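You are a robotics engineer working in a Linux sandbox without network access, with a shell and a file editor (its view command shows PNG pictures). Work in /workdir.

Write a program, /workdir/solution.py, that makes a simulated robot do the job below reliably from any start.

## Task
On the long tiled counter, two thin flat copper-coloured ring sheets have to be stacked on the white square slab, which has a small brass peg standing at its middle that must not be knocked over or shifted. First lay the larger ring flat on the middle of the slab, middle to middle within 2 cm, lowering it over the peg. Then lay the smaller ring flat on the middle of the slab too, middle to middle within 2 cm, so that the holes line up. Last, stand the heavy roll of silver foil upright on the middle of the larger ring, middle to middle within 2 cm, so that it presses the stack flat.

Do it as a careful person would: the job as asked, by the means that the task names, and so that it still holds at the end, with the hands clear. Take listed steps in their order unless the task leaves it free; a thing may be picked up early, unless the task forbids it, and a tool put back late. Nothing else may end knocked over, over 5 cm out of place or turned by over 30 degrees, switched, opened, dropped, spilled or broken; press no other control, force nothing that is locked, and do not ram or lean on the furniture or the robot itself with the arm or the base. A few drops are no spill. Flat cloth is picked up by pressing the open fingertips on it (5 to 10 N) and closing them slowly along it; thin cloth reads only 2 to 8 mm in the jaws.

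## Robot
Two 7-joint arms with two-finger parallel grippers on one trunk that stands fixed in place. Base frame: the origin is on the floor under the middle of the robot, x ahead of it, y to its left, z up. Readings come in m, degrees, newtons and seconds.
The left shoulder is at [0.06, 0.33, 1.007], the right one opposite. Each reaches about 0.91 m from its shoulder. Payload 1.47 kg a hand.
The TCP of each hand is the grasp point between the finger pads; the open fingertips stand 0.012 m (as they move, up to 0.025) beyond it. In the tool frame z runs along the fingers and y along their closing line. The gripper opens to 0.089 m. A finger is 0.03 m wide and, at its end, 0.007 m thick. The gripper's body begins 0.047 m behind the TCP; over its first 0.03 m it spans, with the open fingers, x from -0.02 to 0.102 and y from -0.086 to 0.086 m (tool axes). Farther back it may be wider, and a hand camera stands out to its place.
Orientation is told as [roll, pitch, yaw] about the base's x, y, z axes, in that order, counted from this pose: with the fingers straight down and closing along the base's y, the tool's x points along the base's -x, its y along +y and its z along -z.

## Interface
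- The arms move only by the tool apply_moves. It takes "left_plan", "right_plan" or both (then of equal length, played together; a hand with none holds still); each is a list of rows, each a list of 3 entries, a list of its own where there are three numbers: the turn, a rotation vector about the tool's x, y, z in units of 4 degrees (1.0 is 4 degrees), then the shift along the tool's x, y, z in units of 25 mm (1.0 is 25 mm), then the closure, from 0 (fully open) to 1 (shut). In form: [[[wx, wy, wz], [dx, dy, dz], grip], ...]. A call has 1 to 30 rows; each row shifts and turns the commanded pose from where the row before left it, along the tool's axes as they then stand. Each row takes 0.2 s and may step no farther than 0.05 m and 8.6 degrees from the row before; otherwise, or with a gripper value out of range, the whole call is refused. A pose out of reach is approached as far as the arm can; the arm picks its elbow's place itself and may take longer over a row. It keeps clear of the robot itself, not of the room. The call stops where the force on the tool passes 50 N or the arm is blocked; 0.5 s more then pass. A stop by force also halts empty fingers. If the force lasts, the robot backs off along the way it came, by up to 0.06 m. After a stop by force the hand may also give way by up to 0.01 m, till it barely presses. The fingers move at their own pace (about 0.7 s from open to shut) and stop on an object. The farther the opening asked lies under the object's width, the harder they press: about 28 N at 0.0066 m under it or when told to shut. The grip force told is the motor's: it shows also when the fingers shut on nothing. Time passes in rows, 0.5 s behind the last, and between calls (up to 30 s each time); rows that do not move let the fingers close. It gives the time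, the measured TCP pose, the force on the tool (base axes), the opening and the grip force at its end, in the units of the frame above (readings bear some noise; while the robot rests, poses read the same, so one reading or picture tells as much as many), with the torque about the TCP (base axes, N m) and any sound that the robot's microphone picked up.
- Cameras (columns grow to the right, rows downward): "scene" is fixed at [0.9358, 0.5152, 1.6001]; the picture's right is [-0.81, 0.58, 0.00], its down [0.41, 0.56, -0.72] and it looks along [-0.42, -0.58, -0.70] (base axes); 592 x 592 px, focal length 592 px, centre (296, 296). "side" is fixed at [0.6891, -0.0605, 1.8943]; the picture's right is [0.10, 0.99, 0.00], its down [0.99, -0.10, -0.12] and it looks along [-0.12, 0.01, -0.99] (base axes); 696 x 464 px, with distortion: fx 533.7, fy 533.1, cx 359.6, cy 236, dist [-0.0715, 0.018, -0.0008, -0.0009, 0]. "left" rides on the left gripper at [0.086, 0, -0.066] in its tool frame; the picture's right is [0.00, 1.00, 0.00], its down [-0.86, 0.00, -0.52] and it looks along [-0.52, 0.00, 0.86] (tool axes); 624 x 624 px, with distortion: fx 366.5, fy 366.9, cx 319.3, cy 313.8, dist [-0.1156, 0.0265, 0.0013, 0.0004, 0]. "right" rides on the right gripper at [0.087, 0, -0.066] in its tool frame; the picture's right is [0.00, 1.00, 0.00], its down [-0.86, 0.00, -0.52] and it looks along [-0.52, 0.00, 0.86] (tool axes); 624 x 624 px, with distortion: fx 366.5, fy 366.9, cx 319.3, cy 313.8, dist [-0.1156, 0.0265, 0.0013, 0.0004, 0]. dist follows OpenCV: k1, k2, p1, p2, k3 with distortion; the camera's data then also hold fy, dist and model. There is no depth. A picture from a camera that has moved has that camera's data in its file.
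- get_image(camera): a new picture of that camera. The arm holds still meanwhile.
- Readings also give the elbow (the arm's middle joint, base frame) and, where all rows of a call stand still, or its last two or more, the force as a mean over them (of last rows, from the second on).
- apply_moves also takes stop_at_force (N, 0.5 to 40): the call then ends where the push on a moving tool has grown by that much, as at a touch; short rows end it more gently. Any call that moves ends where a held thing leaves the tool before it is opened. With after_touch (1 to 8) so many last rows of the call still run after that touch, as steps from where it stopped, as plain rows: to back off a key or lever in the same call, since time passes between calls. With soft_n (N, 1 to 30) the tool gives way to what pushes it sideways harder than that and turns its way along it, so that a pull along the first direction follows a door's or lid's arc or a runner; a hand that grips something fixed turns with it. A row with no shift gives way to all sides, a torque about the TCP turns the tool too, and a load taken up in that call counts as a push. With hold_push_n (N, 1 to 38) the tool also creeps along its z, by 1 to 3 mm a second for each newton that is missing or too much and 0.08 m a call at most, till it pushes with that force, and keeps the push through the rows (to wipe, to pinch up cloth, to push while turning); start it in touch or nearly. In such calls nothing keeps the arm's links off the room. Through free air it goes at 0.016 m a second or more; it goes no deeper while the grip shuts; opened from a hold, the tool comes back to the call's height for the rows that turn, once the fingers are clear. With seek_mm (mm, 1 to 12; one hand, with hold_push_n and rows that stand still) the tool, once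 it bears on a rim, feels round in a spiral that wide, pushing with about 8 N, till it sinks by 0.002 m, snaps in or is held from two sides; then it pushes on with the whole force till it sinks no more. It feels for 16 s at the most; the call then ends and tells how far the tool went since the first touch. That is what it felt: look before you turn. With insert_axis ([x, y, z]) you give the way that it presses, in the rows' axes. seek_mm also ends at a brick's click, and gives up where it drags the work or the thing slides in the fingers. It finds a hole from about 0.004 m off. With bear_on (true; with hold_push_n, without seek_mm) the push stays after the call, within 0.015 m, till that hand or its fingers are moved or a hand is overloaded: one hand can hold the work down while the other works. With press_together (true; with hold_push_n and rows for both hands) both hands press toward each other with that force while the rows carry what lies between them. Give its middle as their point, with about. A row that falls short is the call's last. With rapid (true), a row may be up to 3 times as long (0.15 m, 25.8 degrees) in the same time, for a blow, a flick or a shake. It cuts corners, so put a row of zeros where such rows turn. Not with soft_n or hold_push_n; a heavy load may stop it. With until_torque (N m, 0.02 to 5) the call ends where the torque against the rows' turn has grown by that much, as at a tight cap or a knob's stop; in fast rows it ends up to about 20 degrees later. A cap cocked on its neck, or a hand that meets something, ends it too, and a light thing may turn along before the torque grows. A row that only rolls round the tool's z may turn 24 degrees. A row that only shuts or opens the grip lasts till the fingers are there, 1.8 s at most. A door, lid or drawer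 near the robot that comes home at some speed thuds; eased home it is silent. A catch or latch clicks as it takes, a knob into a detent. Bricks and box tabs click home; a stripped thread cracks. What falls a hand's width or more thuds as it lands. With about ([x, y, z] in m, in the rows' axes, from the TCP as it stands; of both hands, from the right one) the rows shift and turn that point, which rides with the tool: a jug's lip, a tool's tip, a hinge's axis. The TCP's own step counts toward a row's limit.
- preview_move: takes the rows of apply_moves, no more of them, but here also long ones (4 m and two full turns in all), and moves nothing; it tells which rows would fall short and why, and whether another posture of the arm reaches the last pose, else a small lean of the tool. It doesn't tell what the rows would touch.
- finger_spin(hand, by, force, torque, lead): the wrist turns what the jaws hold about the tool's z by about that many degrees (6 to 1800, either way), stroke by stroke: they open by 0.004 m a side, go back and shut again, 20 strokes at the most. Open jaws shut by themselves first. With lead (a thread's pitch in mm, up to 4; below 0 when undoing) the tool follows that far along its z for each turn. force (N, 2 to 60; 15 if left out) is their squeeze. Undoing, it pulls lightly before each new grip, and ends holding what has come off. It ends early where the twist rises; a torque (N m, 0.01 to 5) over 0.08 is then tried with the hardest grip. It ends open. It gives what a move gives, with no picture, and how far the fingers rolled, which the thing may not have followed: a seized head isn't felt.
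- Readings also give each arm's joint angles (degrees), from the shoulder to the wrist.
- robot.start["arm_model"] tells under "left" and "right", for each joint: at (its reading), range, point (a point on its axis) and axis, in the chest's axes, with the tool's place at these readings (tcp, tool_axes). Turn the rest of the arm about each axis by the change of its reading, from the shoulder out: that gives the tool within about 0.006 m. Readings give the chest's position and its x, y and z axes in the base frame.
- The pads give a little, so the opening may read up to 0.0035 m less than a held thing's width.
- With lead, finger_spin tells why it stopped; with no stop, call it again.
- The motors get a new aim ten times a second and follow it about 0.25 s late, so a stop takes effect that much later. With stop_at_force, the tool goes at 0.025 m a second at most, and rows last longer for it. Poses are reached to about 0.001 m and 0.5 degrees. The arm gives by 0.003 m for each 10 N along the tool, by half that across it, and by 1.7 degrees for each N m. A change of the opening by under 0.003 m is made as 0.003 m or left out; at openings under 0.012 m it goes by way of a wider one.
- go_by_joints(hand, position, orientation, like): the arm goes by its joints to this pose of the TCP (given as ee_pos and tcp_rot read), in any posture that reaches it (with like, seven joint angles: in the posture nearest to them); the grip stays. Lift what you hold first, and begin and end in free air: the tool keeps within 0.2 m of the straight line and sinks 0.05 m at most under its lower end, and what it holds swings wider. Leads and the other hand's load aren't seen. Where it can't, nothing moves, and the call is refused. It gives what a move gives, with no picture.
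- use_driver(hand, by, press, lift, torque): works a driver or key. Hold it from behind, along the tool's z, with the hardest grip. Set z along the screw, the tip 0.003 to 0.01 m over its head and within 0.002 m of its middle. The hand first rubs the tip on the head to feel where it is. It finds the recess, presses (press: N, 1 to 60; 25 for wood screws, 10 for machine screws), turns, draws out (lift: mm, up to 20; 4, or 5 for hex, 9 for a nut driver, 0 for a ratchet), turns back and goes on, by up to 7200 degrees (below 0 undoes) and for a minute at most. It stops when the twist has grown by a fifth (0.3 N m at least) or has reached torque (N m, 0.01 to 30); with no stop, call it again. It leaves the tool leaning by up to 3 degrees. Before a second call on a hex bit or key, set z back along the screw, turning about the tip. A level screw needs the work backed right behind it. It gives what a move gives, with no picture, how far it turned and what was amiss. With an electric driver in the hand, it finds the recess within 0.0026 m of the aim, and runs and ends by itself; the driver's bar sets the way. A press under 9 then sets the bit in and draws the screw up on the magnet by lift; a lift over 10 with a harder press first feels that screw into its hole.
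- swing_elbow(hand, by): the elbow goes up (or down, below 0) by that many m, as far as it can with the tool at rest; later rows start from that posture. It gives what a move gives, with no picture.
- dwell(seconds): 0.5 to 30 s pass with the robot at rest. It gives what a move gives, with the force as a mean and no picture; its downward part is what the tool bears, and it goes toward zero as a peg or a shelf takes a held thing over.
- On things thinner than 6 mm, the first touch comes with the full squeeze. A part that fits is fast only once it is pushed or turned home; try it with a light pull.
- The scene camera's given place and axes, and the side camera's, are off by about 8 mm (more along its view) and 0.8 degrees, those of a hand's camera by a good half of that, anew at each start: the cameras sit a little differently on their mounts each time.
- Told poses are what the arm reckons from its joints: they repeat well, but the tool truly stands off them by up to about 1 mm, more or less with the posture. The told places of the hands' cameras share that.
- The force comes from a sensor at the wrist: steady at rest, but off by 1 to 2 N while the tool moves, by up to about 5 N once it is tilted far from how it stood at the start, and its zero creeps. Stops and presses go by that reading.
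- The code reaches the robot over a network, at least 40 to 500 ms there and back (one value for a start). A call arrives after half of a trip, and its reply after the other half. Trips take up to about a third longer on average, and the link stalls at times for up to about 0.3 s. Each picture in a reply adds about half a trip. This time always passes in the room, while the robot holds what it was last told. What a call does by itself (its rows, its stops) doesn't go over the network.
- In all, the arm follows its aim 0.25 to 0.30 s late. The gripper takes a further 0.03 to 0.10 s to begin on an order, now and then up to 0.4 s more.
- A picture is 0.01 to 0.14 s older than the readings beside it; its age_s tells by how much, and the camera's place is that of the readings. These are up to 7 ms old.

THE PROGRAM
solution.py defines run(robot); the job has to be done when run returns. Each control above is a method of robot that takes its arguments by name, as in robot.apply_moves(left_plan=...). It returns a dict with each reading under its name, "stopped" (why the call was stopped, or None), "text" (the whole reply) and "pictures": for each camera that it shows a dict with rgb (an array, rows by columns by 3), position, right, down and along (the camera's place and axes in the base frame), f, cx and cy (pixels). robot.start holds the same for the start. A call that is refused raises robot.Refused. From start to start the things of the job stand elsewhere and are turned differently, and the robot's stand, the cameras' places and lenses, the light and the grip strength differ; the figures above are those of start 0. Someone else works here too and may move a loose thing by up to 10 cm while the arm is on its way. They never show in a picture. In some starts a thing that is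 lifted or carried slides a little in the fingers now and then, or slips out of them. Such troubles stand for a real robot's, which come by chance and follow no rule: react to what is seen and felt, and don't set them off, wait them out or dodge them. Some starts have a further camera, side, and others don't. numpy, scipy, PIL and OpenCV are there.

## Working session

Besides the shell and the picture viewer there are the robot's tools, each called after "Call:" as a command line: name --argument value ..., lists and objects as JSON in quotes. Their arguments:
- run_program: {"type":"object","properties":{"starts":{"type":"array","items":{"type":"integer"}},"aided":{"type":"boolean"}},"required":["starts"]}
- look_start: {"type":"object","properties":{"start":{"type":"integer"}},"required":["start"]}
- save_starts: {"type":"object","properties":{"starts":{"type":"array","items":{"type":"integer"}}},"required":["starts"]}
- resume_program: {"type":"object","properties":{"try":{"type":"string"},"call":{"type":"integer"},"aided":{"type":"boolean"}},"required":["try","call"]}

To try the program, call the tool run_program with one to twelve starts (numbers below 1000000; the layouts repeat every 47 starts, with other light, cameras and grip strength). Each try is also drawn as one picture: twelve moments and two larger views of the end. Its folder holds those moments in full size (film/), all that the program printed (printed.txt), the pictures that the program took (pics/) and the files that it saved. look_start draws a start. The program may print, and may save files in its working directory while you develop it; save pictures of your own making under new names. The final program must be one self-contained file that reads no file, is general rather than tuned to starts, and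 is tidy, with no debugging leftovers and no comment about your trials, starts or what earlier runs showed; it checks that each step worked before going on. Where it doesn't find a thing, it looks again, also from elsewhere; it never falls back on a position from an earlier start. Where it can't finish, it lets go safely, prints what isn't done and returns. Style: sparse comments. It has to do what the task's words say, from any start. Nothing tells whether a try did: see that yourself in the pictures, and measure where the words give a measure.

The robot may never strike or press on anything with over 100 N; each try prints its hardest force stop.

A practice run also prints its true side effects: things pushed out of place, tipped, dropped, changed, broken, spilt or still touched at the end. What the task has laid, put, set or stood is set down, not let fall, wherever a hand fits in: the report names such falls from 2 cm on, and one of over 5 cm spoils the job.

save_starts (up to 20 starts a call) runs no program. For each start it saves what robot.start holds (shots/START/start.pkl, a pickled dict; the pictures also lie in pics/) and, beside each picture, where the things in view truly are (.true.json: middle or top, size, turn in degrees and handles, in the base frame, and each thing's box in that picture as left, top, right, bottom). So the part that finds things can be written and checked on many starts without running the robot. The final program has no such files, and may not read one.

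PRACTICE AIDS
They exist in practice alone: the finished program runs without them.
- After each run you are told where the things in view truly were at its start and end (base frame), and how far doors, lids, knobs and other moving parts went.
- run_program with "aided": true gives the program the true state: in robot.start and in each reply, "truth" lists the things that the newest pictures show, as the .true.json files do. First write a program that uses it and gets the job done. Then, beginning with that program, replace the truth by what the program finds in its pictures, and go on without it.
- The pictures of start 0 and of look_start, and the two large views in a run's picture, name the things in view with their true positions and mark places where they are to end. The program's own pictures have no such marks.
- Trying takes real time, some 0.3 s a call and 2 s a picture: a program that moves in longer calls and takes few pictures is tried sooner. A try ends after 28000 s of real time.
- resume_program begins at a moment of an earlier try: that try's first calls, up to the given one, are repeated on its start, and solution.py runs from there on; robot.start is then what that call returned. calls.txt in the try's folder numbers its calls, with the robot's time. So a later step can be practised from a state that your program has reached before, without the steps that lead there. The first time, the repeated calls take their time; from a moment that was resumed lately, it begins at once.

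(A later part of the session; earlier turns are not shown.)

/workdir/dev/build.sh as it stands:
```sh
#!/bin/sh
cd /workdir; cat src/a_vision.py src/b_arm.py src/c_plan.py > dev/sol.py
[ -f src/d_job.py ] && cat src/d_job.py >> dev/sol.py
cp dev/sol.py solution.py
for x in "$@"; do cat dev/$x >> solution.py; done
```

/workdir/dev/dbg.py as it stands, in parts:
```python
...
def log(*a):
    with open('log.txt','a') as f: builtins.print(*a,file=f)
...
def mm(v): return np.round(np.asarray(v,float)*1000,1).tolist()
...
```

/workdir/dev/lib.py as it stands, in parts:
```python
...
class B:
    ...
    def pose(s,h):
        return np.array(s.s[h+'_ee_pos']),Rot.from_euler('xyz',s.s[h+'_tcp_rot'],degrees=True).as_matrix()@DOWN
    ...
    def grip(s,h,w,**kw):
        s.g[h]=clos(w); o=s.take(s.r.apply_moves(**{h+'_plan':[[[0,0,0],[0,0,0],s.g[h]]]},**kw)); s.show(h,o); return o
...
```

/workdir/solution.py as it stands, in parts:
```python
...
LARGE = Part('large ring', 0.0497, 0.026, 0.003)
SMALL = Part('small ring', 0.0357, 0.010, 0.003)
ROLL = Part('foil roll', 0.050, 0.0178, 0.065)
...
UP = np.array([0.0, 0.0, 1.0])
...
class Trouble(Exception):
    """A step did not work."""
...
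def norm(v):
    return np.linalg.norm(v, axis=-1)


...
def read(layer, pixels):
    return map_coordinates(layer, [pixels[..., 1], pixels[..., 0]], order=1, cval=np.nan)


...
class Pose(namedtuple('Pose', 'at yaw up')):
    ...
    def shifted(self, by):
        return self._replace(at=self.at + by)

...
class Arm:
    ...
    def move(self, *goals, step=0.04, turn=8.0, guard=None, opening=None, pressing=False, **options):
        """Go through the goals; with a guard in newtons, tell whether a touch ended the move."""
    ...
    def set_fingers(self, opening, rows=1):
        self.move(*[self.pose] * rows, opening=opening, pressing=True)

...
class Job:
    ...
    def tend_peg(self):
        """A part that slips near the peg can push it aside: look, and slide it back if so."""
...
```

```bash
cd /workdir; cat src/b_arm.py; cat dev/dbg.py; cat dev/lg.sh
```

```text
# ---------------------------------------------------------------- moving

SHOULDERS = {'left': np.array([0.06, 0.33, 1.007]), 'right': np.array([0.06, -0.33, 1.007])}


class Pose(namedtuple('Pose', 'at yaw up')):
    """A tool pose: the TCP, the unwrapped turn, and the direction opposite to the fingers."""

    @property
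    def axes(self):
        c, s, _ = heading(self.yaw)
        return axes_of(self.up) @ np.array([[c, -s, 0], [s, c, 0], [0, 0, 1]]) @ DOWN

    def points(self, local):
        return self.at + local @ self.axes.T

    def shifted(self, by):
        return self._replace(at=self.at + by)

    def back(self, distance):
        return self.shifted(self.up * distance)

    def distance(self, other):
        return norm(self.at - other.at) + abs(self.yaw - other.yaw) / 2000

    def toward(self, goal, step, turn):
        angle = abs(goal.yaw - self.yaw) + np.degrees(norm(goal.up - self.up)) * 1.1
        count = max(1, int(np.ceil(max(norm(goal.at - self.at) / step, angle / turn))))
        return [Pose(self.at + (goal.at - self.at) * t, self.yaw + (goal.yaw - self.yaw) * t,
                     unit(self.up + (goal.up - self.up) * t)) for t in np.arange(1, count + 1) / count]


def pose_with(local, point, yaw, up):
    """The pose that brings a point of the tool frame to a point of the room."""
    return Pose(point - Pose(0, yaw, up).axes @ local, yaw, up)


def tip_length(opening):
    """The fingers swing on links, so their tips move out as they close."""
    return np.sqrt(0.055 ** 2 - (opening / 2 - 0.009) ** 2) - 0.030


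def azimuth(hand, point):
    return bearing(point - SHOULDERS[hand])


def nearest_hand(point):
    return min(SHOULDERS, key=lambda hand: norm(point - SHOULDERS[hand]))


def wrist_joint(hand, pose):
    """The last bending joint, from the shoulder; it lies off the tool's axis."""
    flange = pose.back(0.247).at - SHOULDERS[hand]
    return flange - 0.076 * unit(flange - (flange @ pose.up) * pose.up)


def forearm_points(hand, pose):
    joint, side = wrist_joint(hand, pose), heading(azimuth(hand, pose.at) + 90)
    belly = [side * 0.035 - UP * 0.028, -UP * 0.045, -side * 0.035 - UP * 0.028]
    return np.vstack([SHOULDERS[hand] + joint * share + belly for share in np.arange(0.6, 1.06, 0.05)])


def reach_left(hand, pose):
    return 0.6489 - norm(wrist_joint(hand, pose))


def reaches(hand, *poses, spare=0.006):
    return all(reach_left(hand, pose) > spare and 30 < azimuth(hand, pose.at) - pose.yaw < 330 for pose in poses)


class Arm:
    def __init__(self, robot, name):
        self.robot, self.name, self.state = robot, name, robot.start
        self.opening = OPEN
        self.grip, self.lost, self.origin = None, None, None
        self.senses = np.sign(np.array(robot.start['arm_model'][name]['axis'])[:, 2])
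        wrist_roll = self.senses[-1] * self.reading('joint angles')[-1]
        self.pose = self.measured(azimuth(name, self.reading('ee_pos')) - 180 + wrist_roll)
        self.mount_error = None

    def reading(self, key):
        return np.array(self.state[f'{self.name}_{key}'], float)

    @property
    def width(self):
        return float(self.reading('gripper_width'))

    @property
    def twist(self):
        """How far the shoulder is turned from the hand; much of it brings the joint to its stop on a long reach."""
        return abs(self.senses[0] * self.reading('joint angles')[0] - azimuth(self.name, self.pose.at))

    def untwist(self):
        like = self.reading('joint angles') * [0, 0, 0, 1, 0, 1, 1]
        like[0] = self.senses[0] * azimuth(self.name, self.pose.at)
        with suppress(self.robot.Refused):
            self.state = self.robot.go_by_joints(hand=self.name, position=self.reading('ee_pos').tolist(),
                                                 orientation=self.reading('tcp_rot').tolist(), like=like.tolist())
            self.pose = self.measured()

    def measured(self, near_yaw=None):
        near_yaw = self.pose.yaw if near_yaw is None else near_yaw
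        turned = Rotation.from_euler('xyz', self.reading('tcp_rot'), degrees=True).as_matrix()
        yaw = bearing(axes_of(turned[:, 2]).T @ turned[:, 0])
        return Pose(self.reading('ee_pos'), near_yaw + (yaw - near_yaw + 180) % 360 - 180, turned[:, 2])

    def view_of(self, picture):
        """The picture with its camera's place corrected by the mounting error, once that is known."""
        view, tool = View(picture), self.measured()
        if self.mount_error is None and self.width > OPEN - 0.001:
            position, axes = (view.position - tool.at) @ tool.axes, tool.axes.T @ view.axes
            fitted = fit_mount(view, position, axes)
            self.mount_error = fitted and ((fitted[0] - position) @ axes, axes.T @ fitted[1])
        if self.mount_error:
            view.position, view.axes = view.position + view.axes @ self.mount_error[0], view.axes @ self.mount_error[1]
        return view

    def look(self):
        return self.view_of(self.robot.get_image(camera=self.name)['pictures'][self.name])

    def move(self, *goals, step=0.04, turn=8.0, guard=None, opening=None, pressing=False, **options):
        """Go through the goals; with a guard in newtons, tell whether a touch ended the move."""
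        path = [self.pose]
        for goal in goals:
            path += path[-1].toward(goal, step, turn)
        openings = np.linspace(self.opening, self.opening if opening is None else opening, len(path))
        rows = [[(Rotation.from_matrix(a.axes.T @ b.axes).as_rotvec(degrees=True) / 4).tolist(),
                 (a.axes.T @ (b.at - a.at) / 0.025).tolist(), float(np.clip(1 - width / OPEN, 0, 1))]
                for a, b, width in zip(path, path[1:], openings[1:])]
        if guard:
            options['stop_at_force'] = guard
        for first in range(0, len(rows), 30):
            last = min(first + 30, len(rows))
            try:
                self.state = self.robot.apply_moves(**{f'{self.name}_plan': rows[first:last]}, **options)
            except self.robot.Refused as refusal:
                raise Trouble(f'a move was refused: {refusal}') from refusal
            self.opening = openings[last]
            stopped = self.state['stopped']
            short = self.follow(path[first:last + 1], stopped, pressing)
            if stopped and 'left the tool' in stopped:
                if self.grip:
                    self.grip, self.lost = None, self.grip
                    raise Trouble('it slipped out of the fingers')
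                return self.move(*goals[-1:], step=step, turn=turn, guard=guard, opening=opening, pressing=pressing)
            if stopped and guard:
                return True
            if stopped or short:
                raise Trouble(f'the {self.name} arm did not get there: {stopped or "out of reach"}')
        return False

    def follow(self, path, stopped, pressing):
        """Rows count from the commanded pose, which is steadier than its reading: keep track of it."""
        aim = path[-1]
        actual = self.measured((path[0].yaw + aim.yaw) / 2)
        if stopped:
            aim = min((pose for a, b in zip(path, path[1:]) for pose in [a] + a.toward(b, 0.0002, 0.2)), key=actual.distance)
        miss = norm(actual.at - aim.at)
        askew = abs(actual.yaw - aim.yaw) > 1.5 or norm(actual.up - aim.up) > 0.025
        self.pose = actual if not pressing and (miss > 0.003 or askew) else aim
        return not pressing and miss > 0.015

    def shift(self, by, **options):
        return self.move(self.pose.shifted(by), **options)

    def rub(self, by, force):
        self.shift(by, step=0.004, hold_push_n=force, insert_axis=(-UP @ self.pose.axes).tolist())
        self.pose = self.measured()

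    def set_fingers(self, opening, rows=1):
        self.move(*[self.pose] * rows, opening=opening, pressing=True)

    def settle_on(self, goal):
        self.move(goal, step=0.012)
        miss = goal.at - self.measured().at
        if norm(miss) > 0.001:
            self.shift(0.6 * miss)
        if norm(flat(goal.at - self.measured().at)) > 0.003:
            raise Trouble(f'the {self.name} arm did not quite get there')


# ---- development wrapper
import builtins, pickle, traceback, time as _time
def log(*a):
    with open('log.txt','a') as f: builtins.print(*a,file=f)
def print(*a):
    builtins.print(*a); log('PRINT',*a)
def mm(v): return np.round(np.asarray(v,float)*1000,1).tolist()
TN={LARGE:'large bath ring',SMALL:'small bath ring',ROLL:'foil roll',PEG:'brass weight'}
class Spy:
    def __init__(s,r): s.r=r; s.start=r.start; s.Refused=r.Refused; s.n=0; s.last={}; s.cmd={}; s.calls=0; s.truth={t['name']:t for t in r.start.get('truth',[])}; s.fresh=set(s.truth)
    def apply_moves(s,**k):
        o=s.r.apply_moves(**k); s.calls+=1; h='left' if 'left_plan' in k else 'right'
        rd=lambda o:[np.array(o[h+'_ee_pos'],float),Rotation.from_euler('xyz',o[h+'_tcp_rot'],degrees=True).as_matrix()@DOWN]
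        c=s.cmd.setdefault(h,rd(s.start))
        for w,d,_ in k[h+'_plan']: c[0]=c[0]+c[1]@np.array(d)*0.025; c[1]=c[1]@Rotation.from_rotvec(np.array(w)*4,degrees=True).as_matrix()
        m=rd(o); res=mm(m[0]-c[0]),np.round(Rotation.from_matrix(m[1]@c[1].T).as_rotvec(degrees=True),1).tolist()
        if o['stopped']: c[0]=m[0]
        open('res.txt','a').write(f"{s.calls} {h[0]} n{len(k[h+'_plan'])} g{k.get('stop_at_force','')} {res} {'STOP' if o['stopped'] else ''}\n")
        log(f"   #{s.calls} t{o['time']:.1f} {h[0]} n{len(k[h+'_plan'])} g{k.get('stop_at_force','')} p{mm(o[h+'_ee_pos'])} r{o[h+'_tcp_rot']} F{o[h+'_ft_force']} T{o[h+'_ft_torque']} w{o[h+'_gripper_width']} {o[h+'_gripper_force']} j{round(o[h+'_joint angles'][0])},{round(o[h+'_joint angles'][1])}",(o['stopped'] or '')[:160]); return o
    def go_by_joints(s,**k):
        o=s.r.go_by_joints(**k); s.calls+=1; log(f"   #{s.calls} UNTWIST",k['hand'],o[k['hand']+'_joint angles'],o['stopped']); return o
    def get_image(s,camera):
        o=s.r.get_image(camera=camera); s.calls+=1
        s.fresh={t['name'] for t in o.get('truth',[])}
        for t in o.get('truth',[]): s.truth[t['name']]=t
        pickle.dump((o['pictures'][camera],{k:v for k,v in o.items() if k!='pictures'}),open(f'p{s.n:03d}_{camera}.pkl','wb'))
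        now={n[:5]:(t['centre'],t['tilt']) for n,t in s.truth.items()}
        log(f'   #{s.calls} pic {s.n} {camera}',{n:v for n,v in now.items() if s.last.get(n)!=v} or ''); s.last=now; s.n+=1; return o
def _err(job,part,top):
    t=job.robot.truth.get(TN[part])
    return '' if t is None else f'err {mm(top-np.array(t["centre"])-UP*part.height/2)}'
def _wrap(cls,name,after):
    f=getattr(cls,name)
    def g(self,*a,**k):
        t=_time.process_time(); r=f(self,*a,**k); after(self,a,r,_time.process_time()-t); return r
    setattr(cls,name,g)
_wrap(Job,'measure',lambda j,a,r,t:log('measure',a[1].name,r and (mm(r.top),round(tilt_of(r.normal),1),_err(j,a[1],r.top))))
_wrap(Job,'measure_peg',lambda j,a,r,t:log('peg',r,mm(j.bench.peg),_err(j,PEG,j.bench.peg)))
_wrap(Job,'measure_held',lambda j,a,r,t:log('held',mm(a[0].grip.top),np.round(a[0].grip.normal,2),_err(j,a[0].grip.part,a[0].measured().points(a[0].grip.top))))
_wrap(Job,'lies_stacked',lambda j,a,r,t:r and log('STACKED',a[1].name,mm(j.bench.places[a[1]].top-j.bench.peg)))
_wrap(Job,'survey',lambda j,a,r,t:log('survey',j.bench.counter,j.bench.turn,{p.name:(mm(q.top),_err(j,p,q.top)) for p,q in j.bench.places.items()},{k:mm(v) for k,v in j.fixed.items()},[a.mount_error and mm(a.mount_error[0]) for a in j.arms.values()],f'{t:.1f}s'))
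_wrap(Job,'lower',lambda j,a,r,t:log('lower',r,mm(a[0].pose.points(loaded_points(a[0].grip))[:,2].min()-a[1]),'lean',round(tilt_of(a[0].pose.up))))
_wrap(Bench,'next_step',lambda b,a,r,t:log('STEP',a[0].name,r and (type(r).__name__,r.hand,mm(r.pose.at),round(r.pose.yaw),round(tilt_of(r.pose.up)),mm(r.end.at) if hasattr(r,'end') else ''),f'{t:.1f}s'))
_run=run
def run(robot):
    try: _run(Spy(robot))
    except Exception: log(traceback.format_exc()); raise
_wrap(Job,'peg_way_home',lambda j,a,r,t:log('HOME',mm(slide_to(*j.peg_sighting,j.bench.peg[2])-j.bench.peg)))
_wrap(Bench,'peg_pinch',lambda j,a,r,t:log('PINCH',r and (mm(r.at),round(r.yaw),round(tilt_of(r.up)))))
#!/bin/sh
# short log
for d in "$@"; do echo "=== $d"; sed -E "s/np.float64//g; s/ T\[[^]]*\]//; s/stopped in row/STOP/; s/\((left|right) hand\): the force on the tool.*//" runs/$d/log.txt | cut -c1-230; done
```

```bash
cd /workdir; cat src/a_vision.py
```

```text
"""Stack two copper rings and a roll of foil over the peg on the slab."""
from collections import namedtuple
from contextlib import suppress
from copy import copy
from itertools import cycle, islice

import cv2
import numpy as np
from scipy.ndimage import distance_transform_edt, gaussian_filter1d, map_coordinates
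from scipy.optimize import least_squares
from scipy.spatial.transform import Rotation

Part = namedtuple('Part', 'name outer inner height')
LARGE = Part('large ring', 0.0497, 0.026, 0.003)
SMALL = Part('small ring', 0.0357, 0.010, 0.003)
ROLL = Part('foil roll', 0.050, 0.0178, 0.065)
PEG = Part('peg', 0.007, 0.0, 0.021)
PARTS = (LARGE, SMALL, ROLL)
SLAB_HALF = np.array([0.13, 0.10])
SLAB_HEIGHT = 0.012

UP = np.array([0.0, 0.0, 1.0])
DOWN = np.diag([-1.0, 1.0, -1.0])
OPEN = 0.089

# A part's place: the middle of its top face and that face's normal.
Place = namedtuple('Place', 'top normal')


class Trouble(Exception):
    """A step did not work."""


class Stuck(Trouble):
    """A step did not work, and trying it again is unlikely to help."""


def norm(v):
    return np.linalg.norm(v, axis=-1)


def unit(v):
    return np.asarray(v, float) / max(norm(v), 1e-9)


def heading(degrees):
    return np.array([np.cos(np.radians(degrees)), np.sin(np.radians(degrees)), 0.0])


def bearing(v):
    return np.degrees(np.arctan2(v[1], v[0]))


def flat(v):
    return np.array([v[0], v[1], 0.0])


def at_height(v, z):
    return np.array([v[0], v[1], z])


def tilt_of(normal):
    return np.degrees(np.arccos(np.clip(normal[2], -1, 1)))


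def axes_of(normal):
    x, y, z = normal
    return np.array([[1 - x * x / (1 + z), -x * y / (1 + z), x],
                     [-x * y / (1 + z), 1 - y * y / (1 + z), y],
                     [-x, -y, z]])


def leaning(toward, degrees):
    return UP * np.cos(np.radians(degrees)) - heading(toward) * np.sin(np.radians(degrees))


def circle(count):
    angle = np.arange(count) * 2 * np.pi / count
    return np.column_stack([np.cos(angle), np.sin(angle), 0 * angle])


# ---------------------------------------------------------------- seeing

class View:
    def __init__(self, picture):
        rgb = np.asarray(picture['rgb'], np.float32)
        self.position = np.array(picture['position'], float)
        self.axes = np.column_stack([picture['right'], picture['down'], picture['along']])
        self.focal = np.array([picture['f'], picture.get('fy', picture['f'])], float)
        self.middle = np.array([picture['cx'], picture['cy']], float)
        self.dist = np.array(picture.get('dist', np.zeros(5)), float)
        grey = rgb.mean(axis=2)
        low, high = np.percentile(grey, [55, 90])
        white = np.median(rgb[(grey >= low) & (grey <= high)], axis=0)
        red, green, blue = np.moveaxis(rgb / white, 2, 0)
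        self.grey = (red + green + blue) / 3
        self.blue = blue
        self.brown = red - blue
        self.warm = (red - blue) / (red + blue + 0.1)
        self.yellow = (green - blue - 0.6 * (red - green)) / (self.grey + 0.05)
        self.brass = (green - blue) / (green + blue + 0.05)  # without red, which is the first to burn out
        self.masked = np.zeros_like(self.grey)

    def pixels(self, local):
        depth = np.where(local[..., 2] > 0.01, local[..., 2], np.nan)
        x, y = local[..., 0] / depth, local[..., 1] / depth
        k1, k2, p1, p2, k3 = self.dist
        r = x * x + y * y
        gain = np.where(r < 3, 1 + r * (k1 + r * (k2 + r * k3)), np.nan)
        bent = [x * gain + 2 * p1 * x * y + p2 * (r + 2 * x * x), y * gain + 2 * p2 * x * y + p1 * (r + 2 * y * y)]
        return np.nan_to_num(self.middle + self.focal * np.stack(bent, -1), nan=-99)

    def project(self, points):
        return self.pixels((points - self.position) @ self.axes)

    def sample(self, layer, points):
        return read(layer, self.project(points))

    def mask(self, ring, top):
        """Mark a known ring, so that it is not taken for a piece of another that overlaps it."""
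        rims = [self.project(top + circle(48) * radius) for radius in (ring.outer + 0.002, ring.inner - 0.002)]
        if (rims[0] != -99).all():
            cv2.fillPoly(self.masked, np.int32(rims), 1)


def read(layer, pixels):
    return map_coordinates(layer, [pixels[..., 1], pixels[..., 0]], order=1, cval=np.nan)


def peaks(profiles, border):
    """Place and worth of each row's highest point, between its samples."""
    rows = np.arange(len(profiles))
    values = np.nan_to_num(profiles)
    best = values[:, border:-border].argmax(axis=1) + border
    before, top, after = (values[rows, best + k] for k in (-1, 0, 1))
    good = (top > before) & (top >= after) & np.isfinite(profiles).all(axis=1)
    return best, 0.5 * (before - after) / np.minimum(before - 2 * top + after, -1e-9), good


def finger_outline():
    """Points on the open fingers' outline as the hand camera sees it, with the way out of the finger."""
    edges = [((-11, 0, 9.6), (11, 0, 9.6), (0, 0, 1)), ((-14, 0, 6), (-14, 0, -20), (-1, 0, 0)),
             ((16, 2.3, 8.9), (16, 5.7, 8.9), (0, 0, 1)), ((16, 7, 7), (16, 7, -5), (0, 1, 0)),
             ((16, 8.2, -10), (16, 8.2, -27), (0, 1, 0))]
    points = np.vstack([np.linspace(a, b, 10) for a, b, _ in edges]) / 1000 + [0, 0.0444, 0]
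    out = np.repeat([o for _, _, o in edges], 10, axis=0)
    return np.vstack([points, points * [1, -1, 1]]), np.vstack([out, out * [1, -1, 1]])


def fit_mount(view, position, axes):
    """The hand camera's true place in the tool frame, from where it sees the open fingers."""
    points, out = finger_outline()

    def seen(x, where):
        return view.pixels((where - position - x[:3]) @ (Rotation.from_rotvec(x[3:]).as_matrix() @ axes))

    light = np.log(cv2.GaussianBlur(view.grey, (0, 0), 0.8) + 0.1)
    centre = seen(np.zeros(6), points)
    tangent = np.gradient(centre.reshape(-1, 10, 2), axis=1).reshape(-1, 2)
    across = tangent[:, ::-1] * [1, -1] / norm(tangent)[:, None]
    across *= np.sign(((seen(np.zeros(6), points + out * 0.001) - centre) * across).sum(axis=1))[:, None]
    steps = np.arange(-9, 10) * 0.0015
    shifts = np.stack(np.meshgrid(steps, steps, steps), -1).reshape(-1, 1, 3)
    pixels = view.pixels((points - position - shifts) @ axes)
    contrast = np.nan_to_num(read(light, pixels + 4 * across) - read(light, pixels - 4 * across))
    x = np.r_[shifts[contrast.mean(axis=1).argmax(), 0], 0, 0, 0]
    for reach in (9, 7, 4):
        steps = np.arange(-reach, reach + 0.1, 0.5)
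        centre = seen(x, points)
        profiles = read(view.grey, centre[:, None] + steps[:, None] * across[:, None])
        slope = gaussian_filter1d(profiles, 1.5, axis=1, order=1)
        best, fraction, good = peaks(slope, 2)
        good &= np.nan_to_num(slope).max(axis=1) > 0.03
        edge = centre + (steps[best] + 0.5 * fraction)[:, None] * across

        def misses(x):
            off = ((seen(x, points) - edge) * across).sum(axis=1)[good]
            return np.r_[off, x[:3] / 0.004, x[3:] / 0.0007]

        x = x + least_squares(lambda d: misses(x + d), np.zeros(6), loss='soft_l1', f_scale=0.7, x_scale=0.001).x
    if (abs(misses(x)[:-6]) < 1.5).sum() < 0.7 * len(points):
        return None
    return position + x[:3], Rotation.from_rotvec(x[3:]).as_matrix() @ axes


def band_mean(layer, known, inner, outer, step):
    size = int(outer / step) + 1
    radius = np.hypot(*np.mgrid[-size:size + 1, -size:size + 1]) * step
    kernel = np.clip((outer - radius) / step + 0.5, 0, 1) * (np.clip((radius - inner) / step + 0.5, 0, 1) if inner else 1)
    kernel = (kernel / kernel.sum()).astype(np.float32)
    return cv2.filter2D(np.where(known, layer, 0).astype(np.float32), -1, kernel, borderType=cv2.BORDER_CONSTANT)


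def spot(view, part, centre, half, step=0.002, normal=UP):
    """The likeliest middle of a part on a plane, and how well it matches, up to 1."""
    wide = np.add(half, part.outer + 0.03)
    a, b = np.mgrid[-wide[0]:wide[0]:step, -wide[1]:wide[1]:step]
    grid = centre + np.stack([a, b, 0 * a], -1) @ axes_of(normal).T
    pixels = view.project(grid)
    warm = read(view.warm, pixels)
    known = np.isfinite(warm)
    copper = np.clip((warm - 0.10) / 0.12, 0, 1)

    def mean(layer, inner, outer):
        return band_mean(layer, known, inner, outer, step)

    if part is PEG:
        brass = np.clip((read(view.yellow, pixels) - 0.1) / 0.2, 0, 1) * copper
        bright = np.clip(read(view.grey, pixels) / 0.6, 0, 1)
        score = mean(brass, 0, 0.007) * mean(bright, 0.018, 0.024) - 2 * mean(brass, 0.018, 0.034)
    elif part is ROLL:
        card, grey = np.clip((warm - 0.04) / 0.1, 0, 1), read(view.grey, pixels)
        bore = np.maximum(mean(grey, 0, 0.012), mean(grey, 0, 0.005))
        dark = np.clip((0.75 - bore / np.maximum(mean(grey, 0.016, 0.020), 0.01)) / 0.2, 0, 1)
        plain = np.clip((grey - 0.1) / 0.2, 0, 1) * (1 - card)
        score = mean(card, 0.015, 0.019) * dark * mean(plain, 0.026, 0.040) ** 2
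    else:
        bright = np.clip((read(view.grey, pixels) - 0.2) / 0.15, 0, 1)
        stray = copper * (1 - read(view.masked, pixels))
        score = (mean(copper * bright, part.inner + 0.003, part.outer - 0.003)
                 - 0.7 * mean(stray, max(0, part.inner - 0.012), part.inner - 0.003)
                 - mean(stray, part.outer + 0.003, part.outer + 0.010))
    score[(abs(a) > half[0]) | (abs(b) > half[1])] = -1
    best = np.unravel_index(score.argmax(), score.shape)
    return grid[best], float(score[best])


def trace(view, part, place, reach):
    """Sight lines that graze a part's rims, each with its rim's radius and depth under the top."""
    spokes = circle(90) @ axes_of(place.normal).T
    steps = np.arange(-reach - 0.002, reach + 0.002, 0.00025)
    rows, found, count = np.arange(len(spokes)), [], 0
    for radius, out in [(part.inner, 1)] if part is ROLL else [(part.outer, 1), (part.inner, -1)]:
        wall_shows = ((view.position - place.top - radius * spokes) * spokes).sum(axis=1) * out > 0
        depth = np.where(wall_shows & (part is not ROLL), part.height, 0)
        rim = place.top - depth[:, None] * place.normal
        pixels = view.project(rim[:, None] + spokes[:, None] * (radius + out * steps)[:, None])
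        warm = read(view.warm, pixels)
        if part is ROLL:
            brown = gaussian_filter1d(read(view.brown, pixels), 3, axis=1)
            best, fraction, good = peaks(brown, 8)
            good &= (warm[rows, best] > 0.2) & (brown[rows, best] > 1.1 * brown[rows, best - 8])
        else:
            blue = read(view.blue, pixels)
            best, fraction, good = peaks(gaussian_filter1d(blue, 2, axis=1, order=1), 8)
            good &= (warm[rows, best - 8] > 0.15) & (blue[rows, best + 8] > 1.25 * blue[rows, best - 8])
            good &= warm[rows, best + 8] < warm[rows, best - 8] - 0.08
        points = rim + spokes * (radius + out * (steps[best] + 0.00025 * fraction))[:, None]
        good &= view.sample(view.masked, points) == 0
        count += (~(view.sample(view.masked, rim + spokes * radius) > 0)).sum()
        found.append(np.column_stack([points - view.position, 0 * depth + radius, depth])[good])
    return np.vstack(found), max(count, len(spokes))


def fit_part(view, part, guess, freedom=3, reach=0.006):
    """Fit a ring or the roll's core: 2 keeps it in its plane, 3 frees its height, 5 its tilt too."""
    place = guess
    for span in (reach, 0.003, 0.002):
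        lines, count = trace(view, part, place, span)
        if len(lines) < 0.25 * count:
            return None
        frame = axes_of(place.normal)

        def moved(x):
            x = np.r_[x, np.zeros(5 - len(x))]
            return Place(place.top + frame @ x[:3], unit(frame @ [x[3] * 20, x[4] * 20, 1]))

        def misses(x):
            top, normal = moved(x)
            far = ((top - view.position) @ normal - lines[:, 4]) / (lines[:, :3] @ normal)
            hit = view.position + lines[:, :3] * far[:, None] + lines[:, 4:] * normal
            return np.r_[norm(hit - top) - lines[:, 3], 0.01 * x]

        fit = least_squares(misses, np.zeros(freedom), loss='cauchy', f_scale=0.0005, x_scale=0.001)
        place = moved(fit.x)
    return place if (abs(fit.fun[:-freedom]) < 0.0007).sum() > 0.33 * count else None


def fit_perched(view, part, peg):
    """A ring on the ring below shows only faint rims: search for those, with it on the peg's top, its shoulder, or flat."""
    light = np.log(cv2.GaussianBlur(view.grey, (0, 0), 0.7) + 0.05)
    cos, sin = circle(48).T[:2, :, None]
    finds = []
    for rest in (PEG.height, 0.017, 0.0135, part.height):
        best = np.zeros(3)
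        for step, count in ((0.0015, 28), (0.0003, 6)):
            offsets = best + np.moveaxis(np.mgrid[-count:count + 1, -count:count + 1, 0:1], 0, -1).reshape(-1, 1, 3) * step
            distance = np.maximum(norm(offsets), 1e-6)[..., None]
            away, tilt = offsets / distance, np.arcsin((rest - 0.002) / (distance + part.outer - 0.003))
            normal = UP * np.cos(tilt) + away * np.sin(tilt)
            top = peg + offsets + UP * (rest - PEG.height - np.tan(tilt) * (distance - 0.003)) + normal * part.height
            spokes = cos * (away * np.cos(tilt) - UP * np.sin(tilt)) + sin * np.cross(UP, away)
            score = 1
            for radius, out in ((part.outer, 0.001), (part.inner, -0.001)):
                edge = view.sample(light, top + spokes * (radius + out)) - view.sample(light, top + spokes * (radius - out))
                copper = view.sample(view.warm, top + spokes * (radius - 3 * out)) > 0.2
                score = score * (np.minimum(abs(np.nan_to_num(edge)) / 0.12, 1) * copper).mean(axis=1)
            pick = score.argmax()
            best = offsets[pick, 0]
        finds.append((score[pick], Place(top[pick, 0], normal[pick, 0])))
    score, place = max(finds, key=lambda find: find[0])
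    return place if score > 0.5 else None


def fit_peg(view, top):
    """Slide a model of the peg until its outline lies on the edge of the brass."""
    rim = circle(48)
    model = np.vstack([rim * 0.0065 - UP * PEG.height, rim * 0.0065 - UP * 0.0075, rim * 0.0038 - UP * 0.001])
    pixels = view.project(top + model)
    hull = cv2.convexHull(pixels.astype(np.float32), returnPoints=False)[:, 0]
    if pixels.min() < 0 or len(hull) < 8:
        return None
    hull = np.r_[hull, hull[0]]
    length = np.r_[0, np.cumsum(norm(np.diff(pixels[hull], axis=0)))]
    outline = np.column_stack([np.interp(np.arange(48) * length[-1] / 48, length, axis) for axis in model[hull].T])
    pixels = view.project(top + outline)
    across = (np.roll(pixels, -1, axis=0) - np.roll(pixels, 1, axis=0))[:, ::-1] * [1, -1]
    across *= np.sign(((pixels - pixels.mean(axis=0)) * across).sum()) / norm(across)[:, None]
    brass = cv2.GaussianBlur(view.brass, (0, 0), 0.6)
    millimetre = 0.001 * view.focal[0] / norm(top - view.position)

    def contrast(shifts, width):
        pixels = view.project(top + outline + shifts[:, None])
        reach = max(1.2, width * millimetre) * across
        return np.nan_to_num(read(brass, pixels - reach) - read(brass, pixels + reach))

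    best = np.zeros(3)
    for step, width in ((0.0008, 1.1), (0.0001, 0.7)):
        shifts = best + np.moveaxis(np.mgrid[-12:13, -12:13, 0:1], 0, -1).reshape(-1, 3) * step
        best = shifts[contrast(shifts, width).mean(axis=1).argmax()]
    return top + best if (contrast(best[None], 1.3) > 0.05).mean() > 0.6 else None


def slide_to(view, point, z):
    return view.position + (point - view.position) * (z - view.position[2]) / (point[2] - view.position[2])


def slab_turn(views, middle):
    """The bearing of the slab's long side, from the edges that the pictures show round its middle."""
    along = np.linspace(-0.9, 0.9, 19)[:, None, None]
    across = np.arange(-0.02, 0.021, 0.002)[None, :, None]

    def contrast(view, turn):
        total = 0
        for side in range(4):
            out, way = heading(turn + 90 * side), heading(turn + 90 * side + 90)
            points = middle + out * (SLAB_HALF[side % 2] + across) + way * SLAB_HALF[1 - side % 2] * along
            step = -np.diff(view.sample(view.grey, points), axis=1)
            total += np.clip(np.nan_to_num(step), -0.04, 0.04).mean(axis=0).max()
        return total

    return max(range(0, 180, 2), key=lambda turn: sum(contrast(view, turn) for view in views))


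def looks_bare(view, points):
    return (view.sample(view.grey, points) > 0.6) & (abs(view.sample(view.warm, points)) < 0.12)
```

```bash
cd /workdir; cat > dev/scen4.py <<'EOF'


# ---- forced drops beside the peg
_settle=Arm.settle_on
_left={LARGE:1,SMALL:1,ROLL:0}
_rng=np.random.default_rng()
def settle_on(arm,goal):
    if arm.grip and _left[arm.grip.part]:
        part=arm.grip.part; _left[part]-=1
        f=_rng.uniform(0.0,0.15)
        arm.move(arm.pose.shifted((goal.at-arm.pose.at)*f-UP*0.01),step=0.012)
        log('DROP',part.name,'left',mm(norm(goal.at-arm.pose.at)))
        arm.grip,arm.lost=None,arm.grip
        arm.opening=arm.width; arm.set_fingers(arm.width+0.008)
        raise Trouble('forced drop')
    return _settle(arm,goal)
Arm.settle_on=settle_on
_advance=Job.advance
def advance(self,part):
    if part is ROLL and self.peg_at_risk: self.tend_peg()
    if part is ROLL or self.robot.calls>260: raise SystemError
    return _advance(self,part)
Job.advance=advance
_work=Job.work
def work(self):
    with suppress(SystemError): _work(self)
Job.work=work
EOF
sh dev/build.sh dbg.py scen4.py; python3 -c "import ast;ast.parse(open('solution.py').read())"
```

```text
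(no output)
```

Call:
run_program --starts '[174,169,157,141]' --aided true

```text
start 174: the program ran to its end; ended at 243 s after 130 calls; force stops 0; side effects: none; picture: runs/064_start174/film.png
truly, at the start (base frame, m): large bath ring middle [0.561, 0.095, 0.891], turned 123.0 degrees; ointment slab middle [0.789, 0.0, 0.896], turned -90.0 degrees; small bath ring middle [0.914, -0.254, 0.891], turned 121.0 degrees; foil roll middle [0.695, -0.257, 0.922], turned -60.0 degrees; brass weight middle [0.789, 0.0, 0.912], turned 180.0 degrees
truly, at the end (base frame, m): large bath ring middle [0.785, -0.007, 0.903], turned 122.0 degrees; ointment slab middle [0.789, 0.0, 0.896], turned -90.0 degrees; small bath ring middle [0.788, -0.001, 0.906], turned 153.0 degrees; foil roll middle [0.695, -0.257, 0.922], turned -60.0 degrees; brass weight middle [0.789, 0.0, 0.912], turned 180.0 degrees
large ring: forced drop
small ring: forced drop
Not stacked: foil roll

start 169: the program ran to its end; ended at 253 s after 125 calls; force stops 0; side effects: none; picture: runs/064_start169/film.png
truly, at the start (base frame, m): large bath ring middle [0.929, 0.304, 0.891], turned 147.0 degrees; ointment slab middle [0.781, 0.1, 0.896], turned -90.0 degrees; small bath ring middle [0.824, -0.087, 0.891], turned 147.0 degrees; foil roll middle [0.628, -0.282, 0.922], turned 64.0 degrees; brass weight middle [0.781, 0.1, 0.912], turned 180.0 degrees
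truly, at the end (base frame, m): large bath ring middle [0.781, 0.109, 0.903], turned 169.0 degrees; ointment slab middle [0.781, 0.1, 0.896], turned -90.0 degrees; small bath ring middle [0.781, 0.1, 0.906], turned 161.0 degrees; foil roll middle [0.628, -0.282, 0.922], turned 64.0 degrees; brass weight middle [0.781, 0.1, 0.912], turned 180.0 degrees
large ring: forced drop
small ring: forced drop
Not stacked: foil roll

start 157: the program ran to its end; ended at 244 s after 115 calls; force stops 0; side effects: none; picture: runs/064_start157/film.png
truly, at the start (base frame, m): large bath ring middle [0.564, 0.267, 0.891], turned -38.0 degrees; ointment slab middle [0.764, 0.05, 0.896], turned -90.0 degrees; small bath ring middle [0.73, -0.186, 0.891], turned 143.0 degrees; foil roll middle [0.57, -0.181, 0.922], turned 87.0 degrees; brass weight middle [0.764, 0.05, 0.912], turned 180.0 degrees
truly, at the end (base frame, m): large bath ring middle [0.765, 0.059, 0.903], turned -17.0 degrees; ointment slab middle [0.764, 0.05, 0.896], turned -90.0 degrees; small bath ring middle [0.766, 0.05, 0.906], turned 101.0 degrees; foil roll middle [0.57, -0.181, 0.922], turned 87.0 degrees; brass weight middle [0.764, 0.05, 0.912], turned 180.0 degrees
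large ring: forced drop
small ring: forced drop
Not stacked: foil roll

start 141: the program ran to its end; ended at 283 s after 136 calls; force stops 0; side effects: none; picture: runs/064_start141/film.png
truly, at the start (base frame, m): large bath ring middle [0.556, 0.162, 0.891], turned -67.0 degrees; ointment slab middle [0.776, 0.05, 0.896], turned -90.0 degrees; small bath ring middle [0.798, -0.204, 0.891], turned -97.0 degrees; foil roll middle [0.604, -0.216, 0.922], turned -43.0 degrees; brass weight middle [0.776, 0.05, 0.912], turned 180.0 degrees
truly, at the end (base frame, m): large bath ring middle [0.777, 0.052, 0.903], turned -78.0 degrees; ointment slab middle [0.776, 0.05, 0.896], turned -90.0 degrees; small bath ring middle [0.776, 0.048, 0.906], turned -134.0 degrees; foil roll middle [0.604, -0.216, 0.922], turned -43.0 degrees; brass weight middle [0.776, 0.05, 0.912], turned 180.0 degrees
large ring: forced drop
large ring: the fingers did not get hold of it
small ring: forced drop
Not stacked: foil roll
```

```bash
cd /workdir; for s in 174 169 157 141; do echo == $s; grep -E "STEP|DROP|PRINT|held|STACKED|lower" runs/064_start$s/log.txt | sed 's/np.float64//g' | cut -c1-150; done
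```

```text
== 174
STEP large ring ('Grasp', 'right', [538.7, 71.2, 906.4], -230, 0, '') 0.4s
STEP large ring ('Grasp', 'right', [535.5, 72.3, 912.8], -230, 0, '') 0.4s
held [-0.4, -36.6, 22.5] [ 0. -0. -1.] err [1.1, 0.4, -0.3]
DROP large ring left 68.0
PRINT large ring: forced drop
STEP large ring ('Grasp', 'left', [738.4, 15.1, 926.8], -202, 12, '') 2.6s
STEP large ring ('Grasp', 'left', [731.2, 17.9, 928.0], -217, 12, '') 2.7s
held [-12.1, -35.8, 23.1] [ 0.21 -0.   -0.98] err [0.6, -0.5, -0.2]
lower True -8.0 lean 25
STACKED large ring [-4.8, -7.0, -18.0]
STEP small ring ('Drag', 'right', [917.3, -278.6, 916.7], -175, 43, [713.5, -488.4, 916.7]) 0.5s
STEP small ring ('Drag', 'right', [913.9, -277.2, 919.2], -175, 41, [714.6, -488.4, 919.2]) 0.4s
STEP small ring ('Grasp', 'right', [716.6, -463.6, 906.7], -192, 0, '') 0.3s
STEP small ring ('Drag', 'right', [773.0, -390.5, 918.6], -187, 25, [721.5, -396.7, 918.6]) 0.4s
STEP small ring ('Grasp', 'right', [715.0, -420.6, 904.9], -218, 0, '') 0.3s
STEP small ring ('Grasp', 'right', [726.9, -420.6, 905.2], -203, 0, '') 0.3s
held [-2.1, 0.9, 16.8] [ 0. -0. -1.] err [1.0, 0.2, -1.1]
DROP small ring left 58.6
PRINT small ring: forced drop
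STEP small ring ('Grasp', 'right', [749.8, -28.6, 919.4], -156, 12, '') 0.2s
STEP small ring ('Grasp', 'right', [750.0, -27.9, 923.8], -141, 19, '') 0.1s
held [-12.5, 2.0, 14.8] [ 0.25  0.02 -0.97] err [1.6, 1.1, -0.8]
lower True -3.0 lean 27
STACKED small ring [-0.1, 0.6, -15.0]
PRINT Not stacked: foil roll
== 169
STEP large ring ('Drag', 'left', [915.2, 312.4, 921.1], -181, 41, [741.0, 320.8, 921.1]) 0.3s
STEP large ring ('Drag', 'left', [922.0, 304.0, 917.6], -182, 43, [740.0, 299.9, 917.6]) 0.3s
STEP large ring ('Grasp', 'left', [710.0, 301.3, 913.2], -273, 0, '') 0.3s
STEP large ring ('Grasp', 'left', [745.9, 299.4, 913.2], -273, 0, '') 0.2s
held [1.0, -35.8, 22.0] [-0. -0. -1.] err [-0.2, 1.2, -0.3]
DROP large ring left 63.1
PRINT large ring: forced drop
STEP large ring ('Grasp', 'left', [745.3, 157.9, 927.8], -268, 18, '') 3.9s
STEP large ring ('Grasp', 'left', [796.7, 197.5, 927.0], -193, 12, '') 3.8s
held [-10.4, 37.0, 25.6] [ 0.22  0.05 -0.97] err [-1.5, -0.0, -0.3]
held [-10.2, 36.9, 26.0] [ 0.22  0.05 -0.97] err [-1.0, -0.2, -1.0]
lower True -0.1 lean 13
STACKED large ring [-0.9, 9.4, -18.0]
STEP small ring ('Drag', 'right', [810.2, -63.3, 917.3], -162, 25, [590.9, -55.4, 917.3]) 0.3s
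STEP small ring ('Drag', 'right', [821.2, -64.5, 919.3], -163, 27, [590.1, -55.7, 919.3]) 0.3s
STEP small ring ('Grasp', 'left', [595.0, -79.8, 905.8], -217, 0, '') 0.1s
STEP small ring ('Grasp', 'left', [602.1, -74.6, 905.7], -217, 0, '') 0.1s
held [0.8, -0.6, 14.1] [-0. -0. -1.] err [-0.7, 0.5, -0.5]
DROP small ring left 50.2
PRINT small ring: forced drop
STEP small ring ('Grasp', 'left', [739.2, 104.3, 922.9], -198, 12, '') 0.1s
STEP small ring ('Grasp', 'left', [728.8, 105.4, 920.3], -184, 5, '') 0.1s
held [3.2, 0.1, 13.2] [ 0.  0. -1.] err [-0.9, 0.3, 1.1]
lower True -0.8 lean 13
STACKED small ring [-1.0, -0.1, -15.0]
PRINT Not stacked: foil roll
== 157
STEP large ring ('Grasp', 'left', [532.6, 268.9, 911.0], -277, 0, '') 0.2s
STEP large ring ('Grasp', 'left', [529.0, 271.1, 913.8], -277, 0, '') 0.2s
held [0.5, -36.5, 22.2] [ 0. -0. -1.] err [1.4, -0.2, 0.4]
DROP large ring left 67.2
PRINT large ring: forced drop
STEP large ring ('Grasp', 'left', [787.6, 149.0, 927.7], -197, 12, '') 3.8s
STEP large ring ('Grasp', 'left', [786.5, 148.3, 927.9], -197, 12, '') 4.0s
held [-11.5, 36.4, 23.3] [ 0.25 -0.02 -0.97] err [0.1, 0.2, -0.5]
held [-11.2, 36.5, 23.1] [ 0.25 -0.01 -0.97] err [-0.5, -0.6, -0.4]
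lower True -0.1 lean 14
STACKED large ring [0.7, 9.3, -18.0]
STEP small ring ('Relay', 'right', [726.3, -189.7, 905.8], -168, 0, [560.0, -60.0, 905.8]) 0.2s
STEP small ring ('Relay', 'right', [730.7, -184.3, 906.3], -168, 0, [560.0, -60.0, 906.3]) 0.2s
lower True -0.3 lean 0
STEP small ring ('Grasp', 'left', [560.0, -60.0, 906.3], -113, 0, '') 0.1s
STEP small ring ('Grasp', 'left', [560.3, -59.7, 906.0], -113, 0, '') 0.1s
held [1.3, -0.3, 15.4] [-0. -0. -1.] err [0.2, -0.1, 0.5]
DROP small ring left 54.2
PRINT small ring: forced drop
STEP small ring ('Grasp', 'left', [719.6, 57.5, 920.2], -202, 12, '') 0.1s
STEP small ring ('Grasp', 'left', [711.3, 60.4, 921.0], -187, 6, '') 0.1s
held [-4.0, -0.3, 12.8] [ 0.  0. -1.] err [0.2, -0.2, 1.8]
lower True 0.6 lean 15
STACKED small ring [-1.3, -0.1, -15.0]
PRINT Not stacked: foil roll
== 141
STEP large ring ('Grasp', 'left', [530.1, 173.7, 908.3], -288, 0, '') 0.2s
STEP large ring ('Grasp', 'left', [522.2, 174.4, 913.7], -289, 0, '') 0.2s
held [-0.7, -36.0, 21.8] [-0. -0. -1.] err [-0.0, 0.9, -0.2]
DROP large ring left 66.1
PRINT large ring: forced drop
STEP large ring ('Grasp', 'left', [788.3, 152.0, 927.7], -182, 12, '') 3.7s
STEP large ring ('Grasp', 'left', [787.5, 151.1, 927.5], -182, 12, '') 4.1s
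PRINT large ring: the fingers did not get hold of it
STEP large ring ('Grasp', 'left', [769.4, 150.5, 928.3], -152, 12, '') 3.9s
STEP large ring ('Grasp', 'left', [774.8, 163.0, 927.5], -166, 12, '') 4.3s
held [-7.4, 36.8, 24.4] [ 0.22 -0.   -0.98] err [-0.9, 0.4, -0.1]
lower True -3.4 lean 17
STACKED large ring [0.8, 7.4, -18.0]
STEP small ring ('Drag', 'right', [805.8, -178.9, 917.8], -170, 25, [714.6, -153.9, 917.8]) 1.0s
STEP small ring ('Drag', 'right', [797.2, -181.2, 918.6], -170, 25, [714.7, -153.7, 918.6]) 1.0s
STEP small ring ('Relay', 'right', [715.3, -178.4, 905.8], -167, 0, [580.0, -100.0, 906.6]) 0.2s
STEP small ring ('Relay', 'right', [723.8, -180.6, 906.0], -167, 0, [580.0, -100.0, 906.0]) 0.2s
lower True 0.1 lean 0
STEP small ring ('Grasp', 'left', [580.0, -100.0, 906.0], -100, 0, '') 0.2s
STEP small ring ('Grasp', 'left', [581.3, -100.6, 905.9], -100, 0, '') 0.1s
held [0.8, -0.0, 15.0] [-0. -0. -1.] err [-1.3, 0.3, -0.1]
DROP small ring left 53.3
PRINT small ring: forced drop
STEP small ring ('Grasp', 'left', [731.5, 57.1, 920.1], -202, 12, '') 0.1s
STEP small ring ('Grasp', 'left', [722.2, 59.3, 920.9], -202, 6, '') 0.1s
held [1.1, -0.8, 13.8] [ 0. -0. -1.] err [-0.3, 1.0, 1.8]
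lower True 0.1 lean 16
STACKED small ring [-0.1, -0.2, -15.0]
PRINT Not stacked: foil roll
```

```bash
cd /workdir; sh dev/build.sh; cp -r src src_bak_064; cp solution.py dev/solution_v065.py; grep -nE "truth|log\(|pickle|open\(" solution.py; awk 'length>130{print FILENAME": "FNR" "length}' solution.py; python3 -m pyflakes solution.py 2>&1 | head; wc -l solution.py
```

```text
157:    light = np.log(cv2.GaussianBlur(view.grey, (0, 0), 0.8) + 0.1)
281:    light = np.log(cv2.GaussianBlur(view.grey, (0, 0), 0.7) + 0.05)
python3.13: No module named pyflakes
1474 solution.py
```

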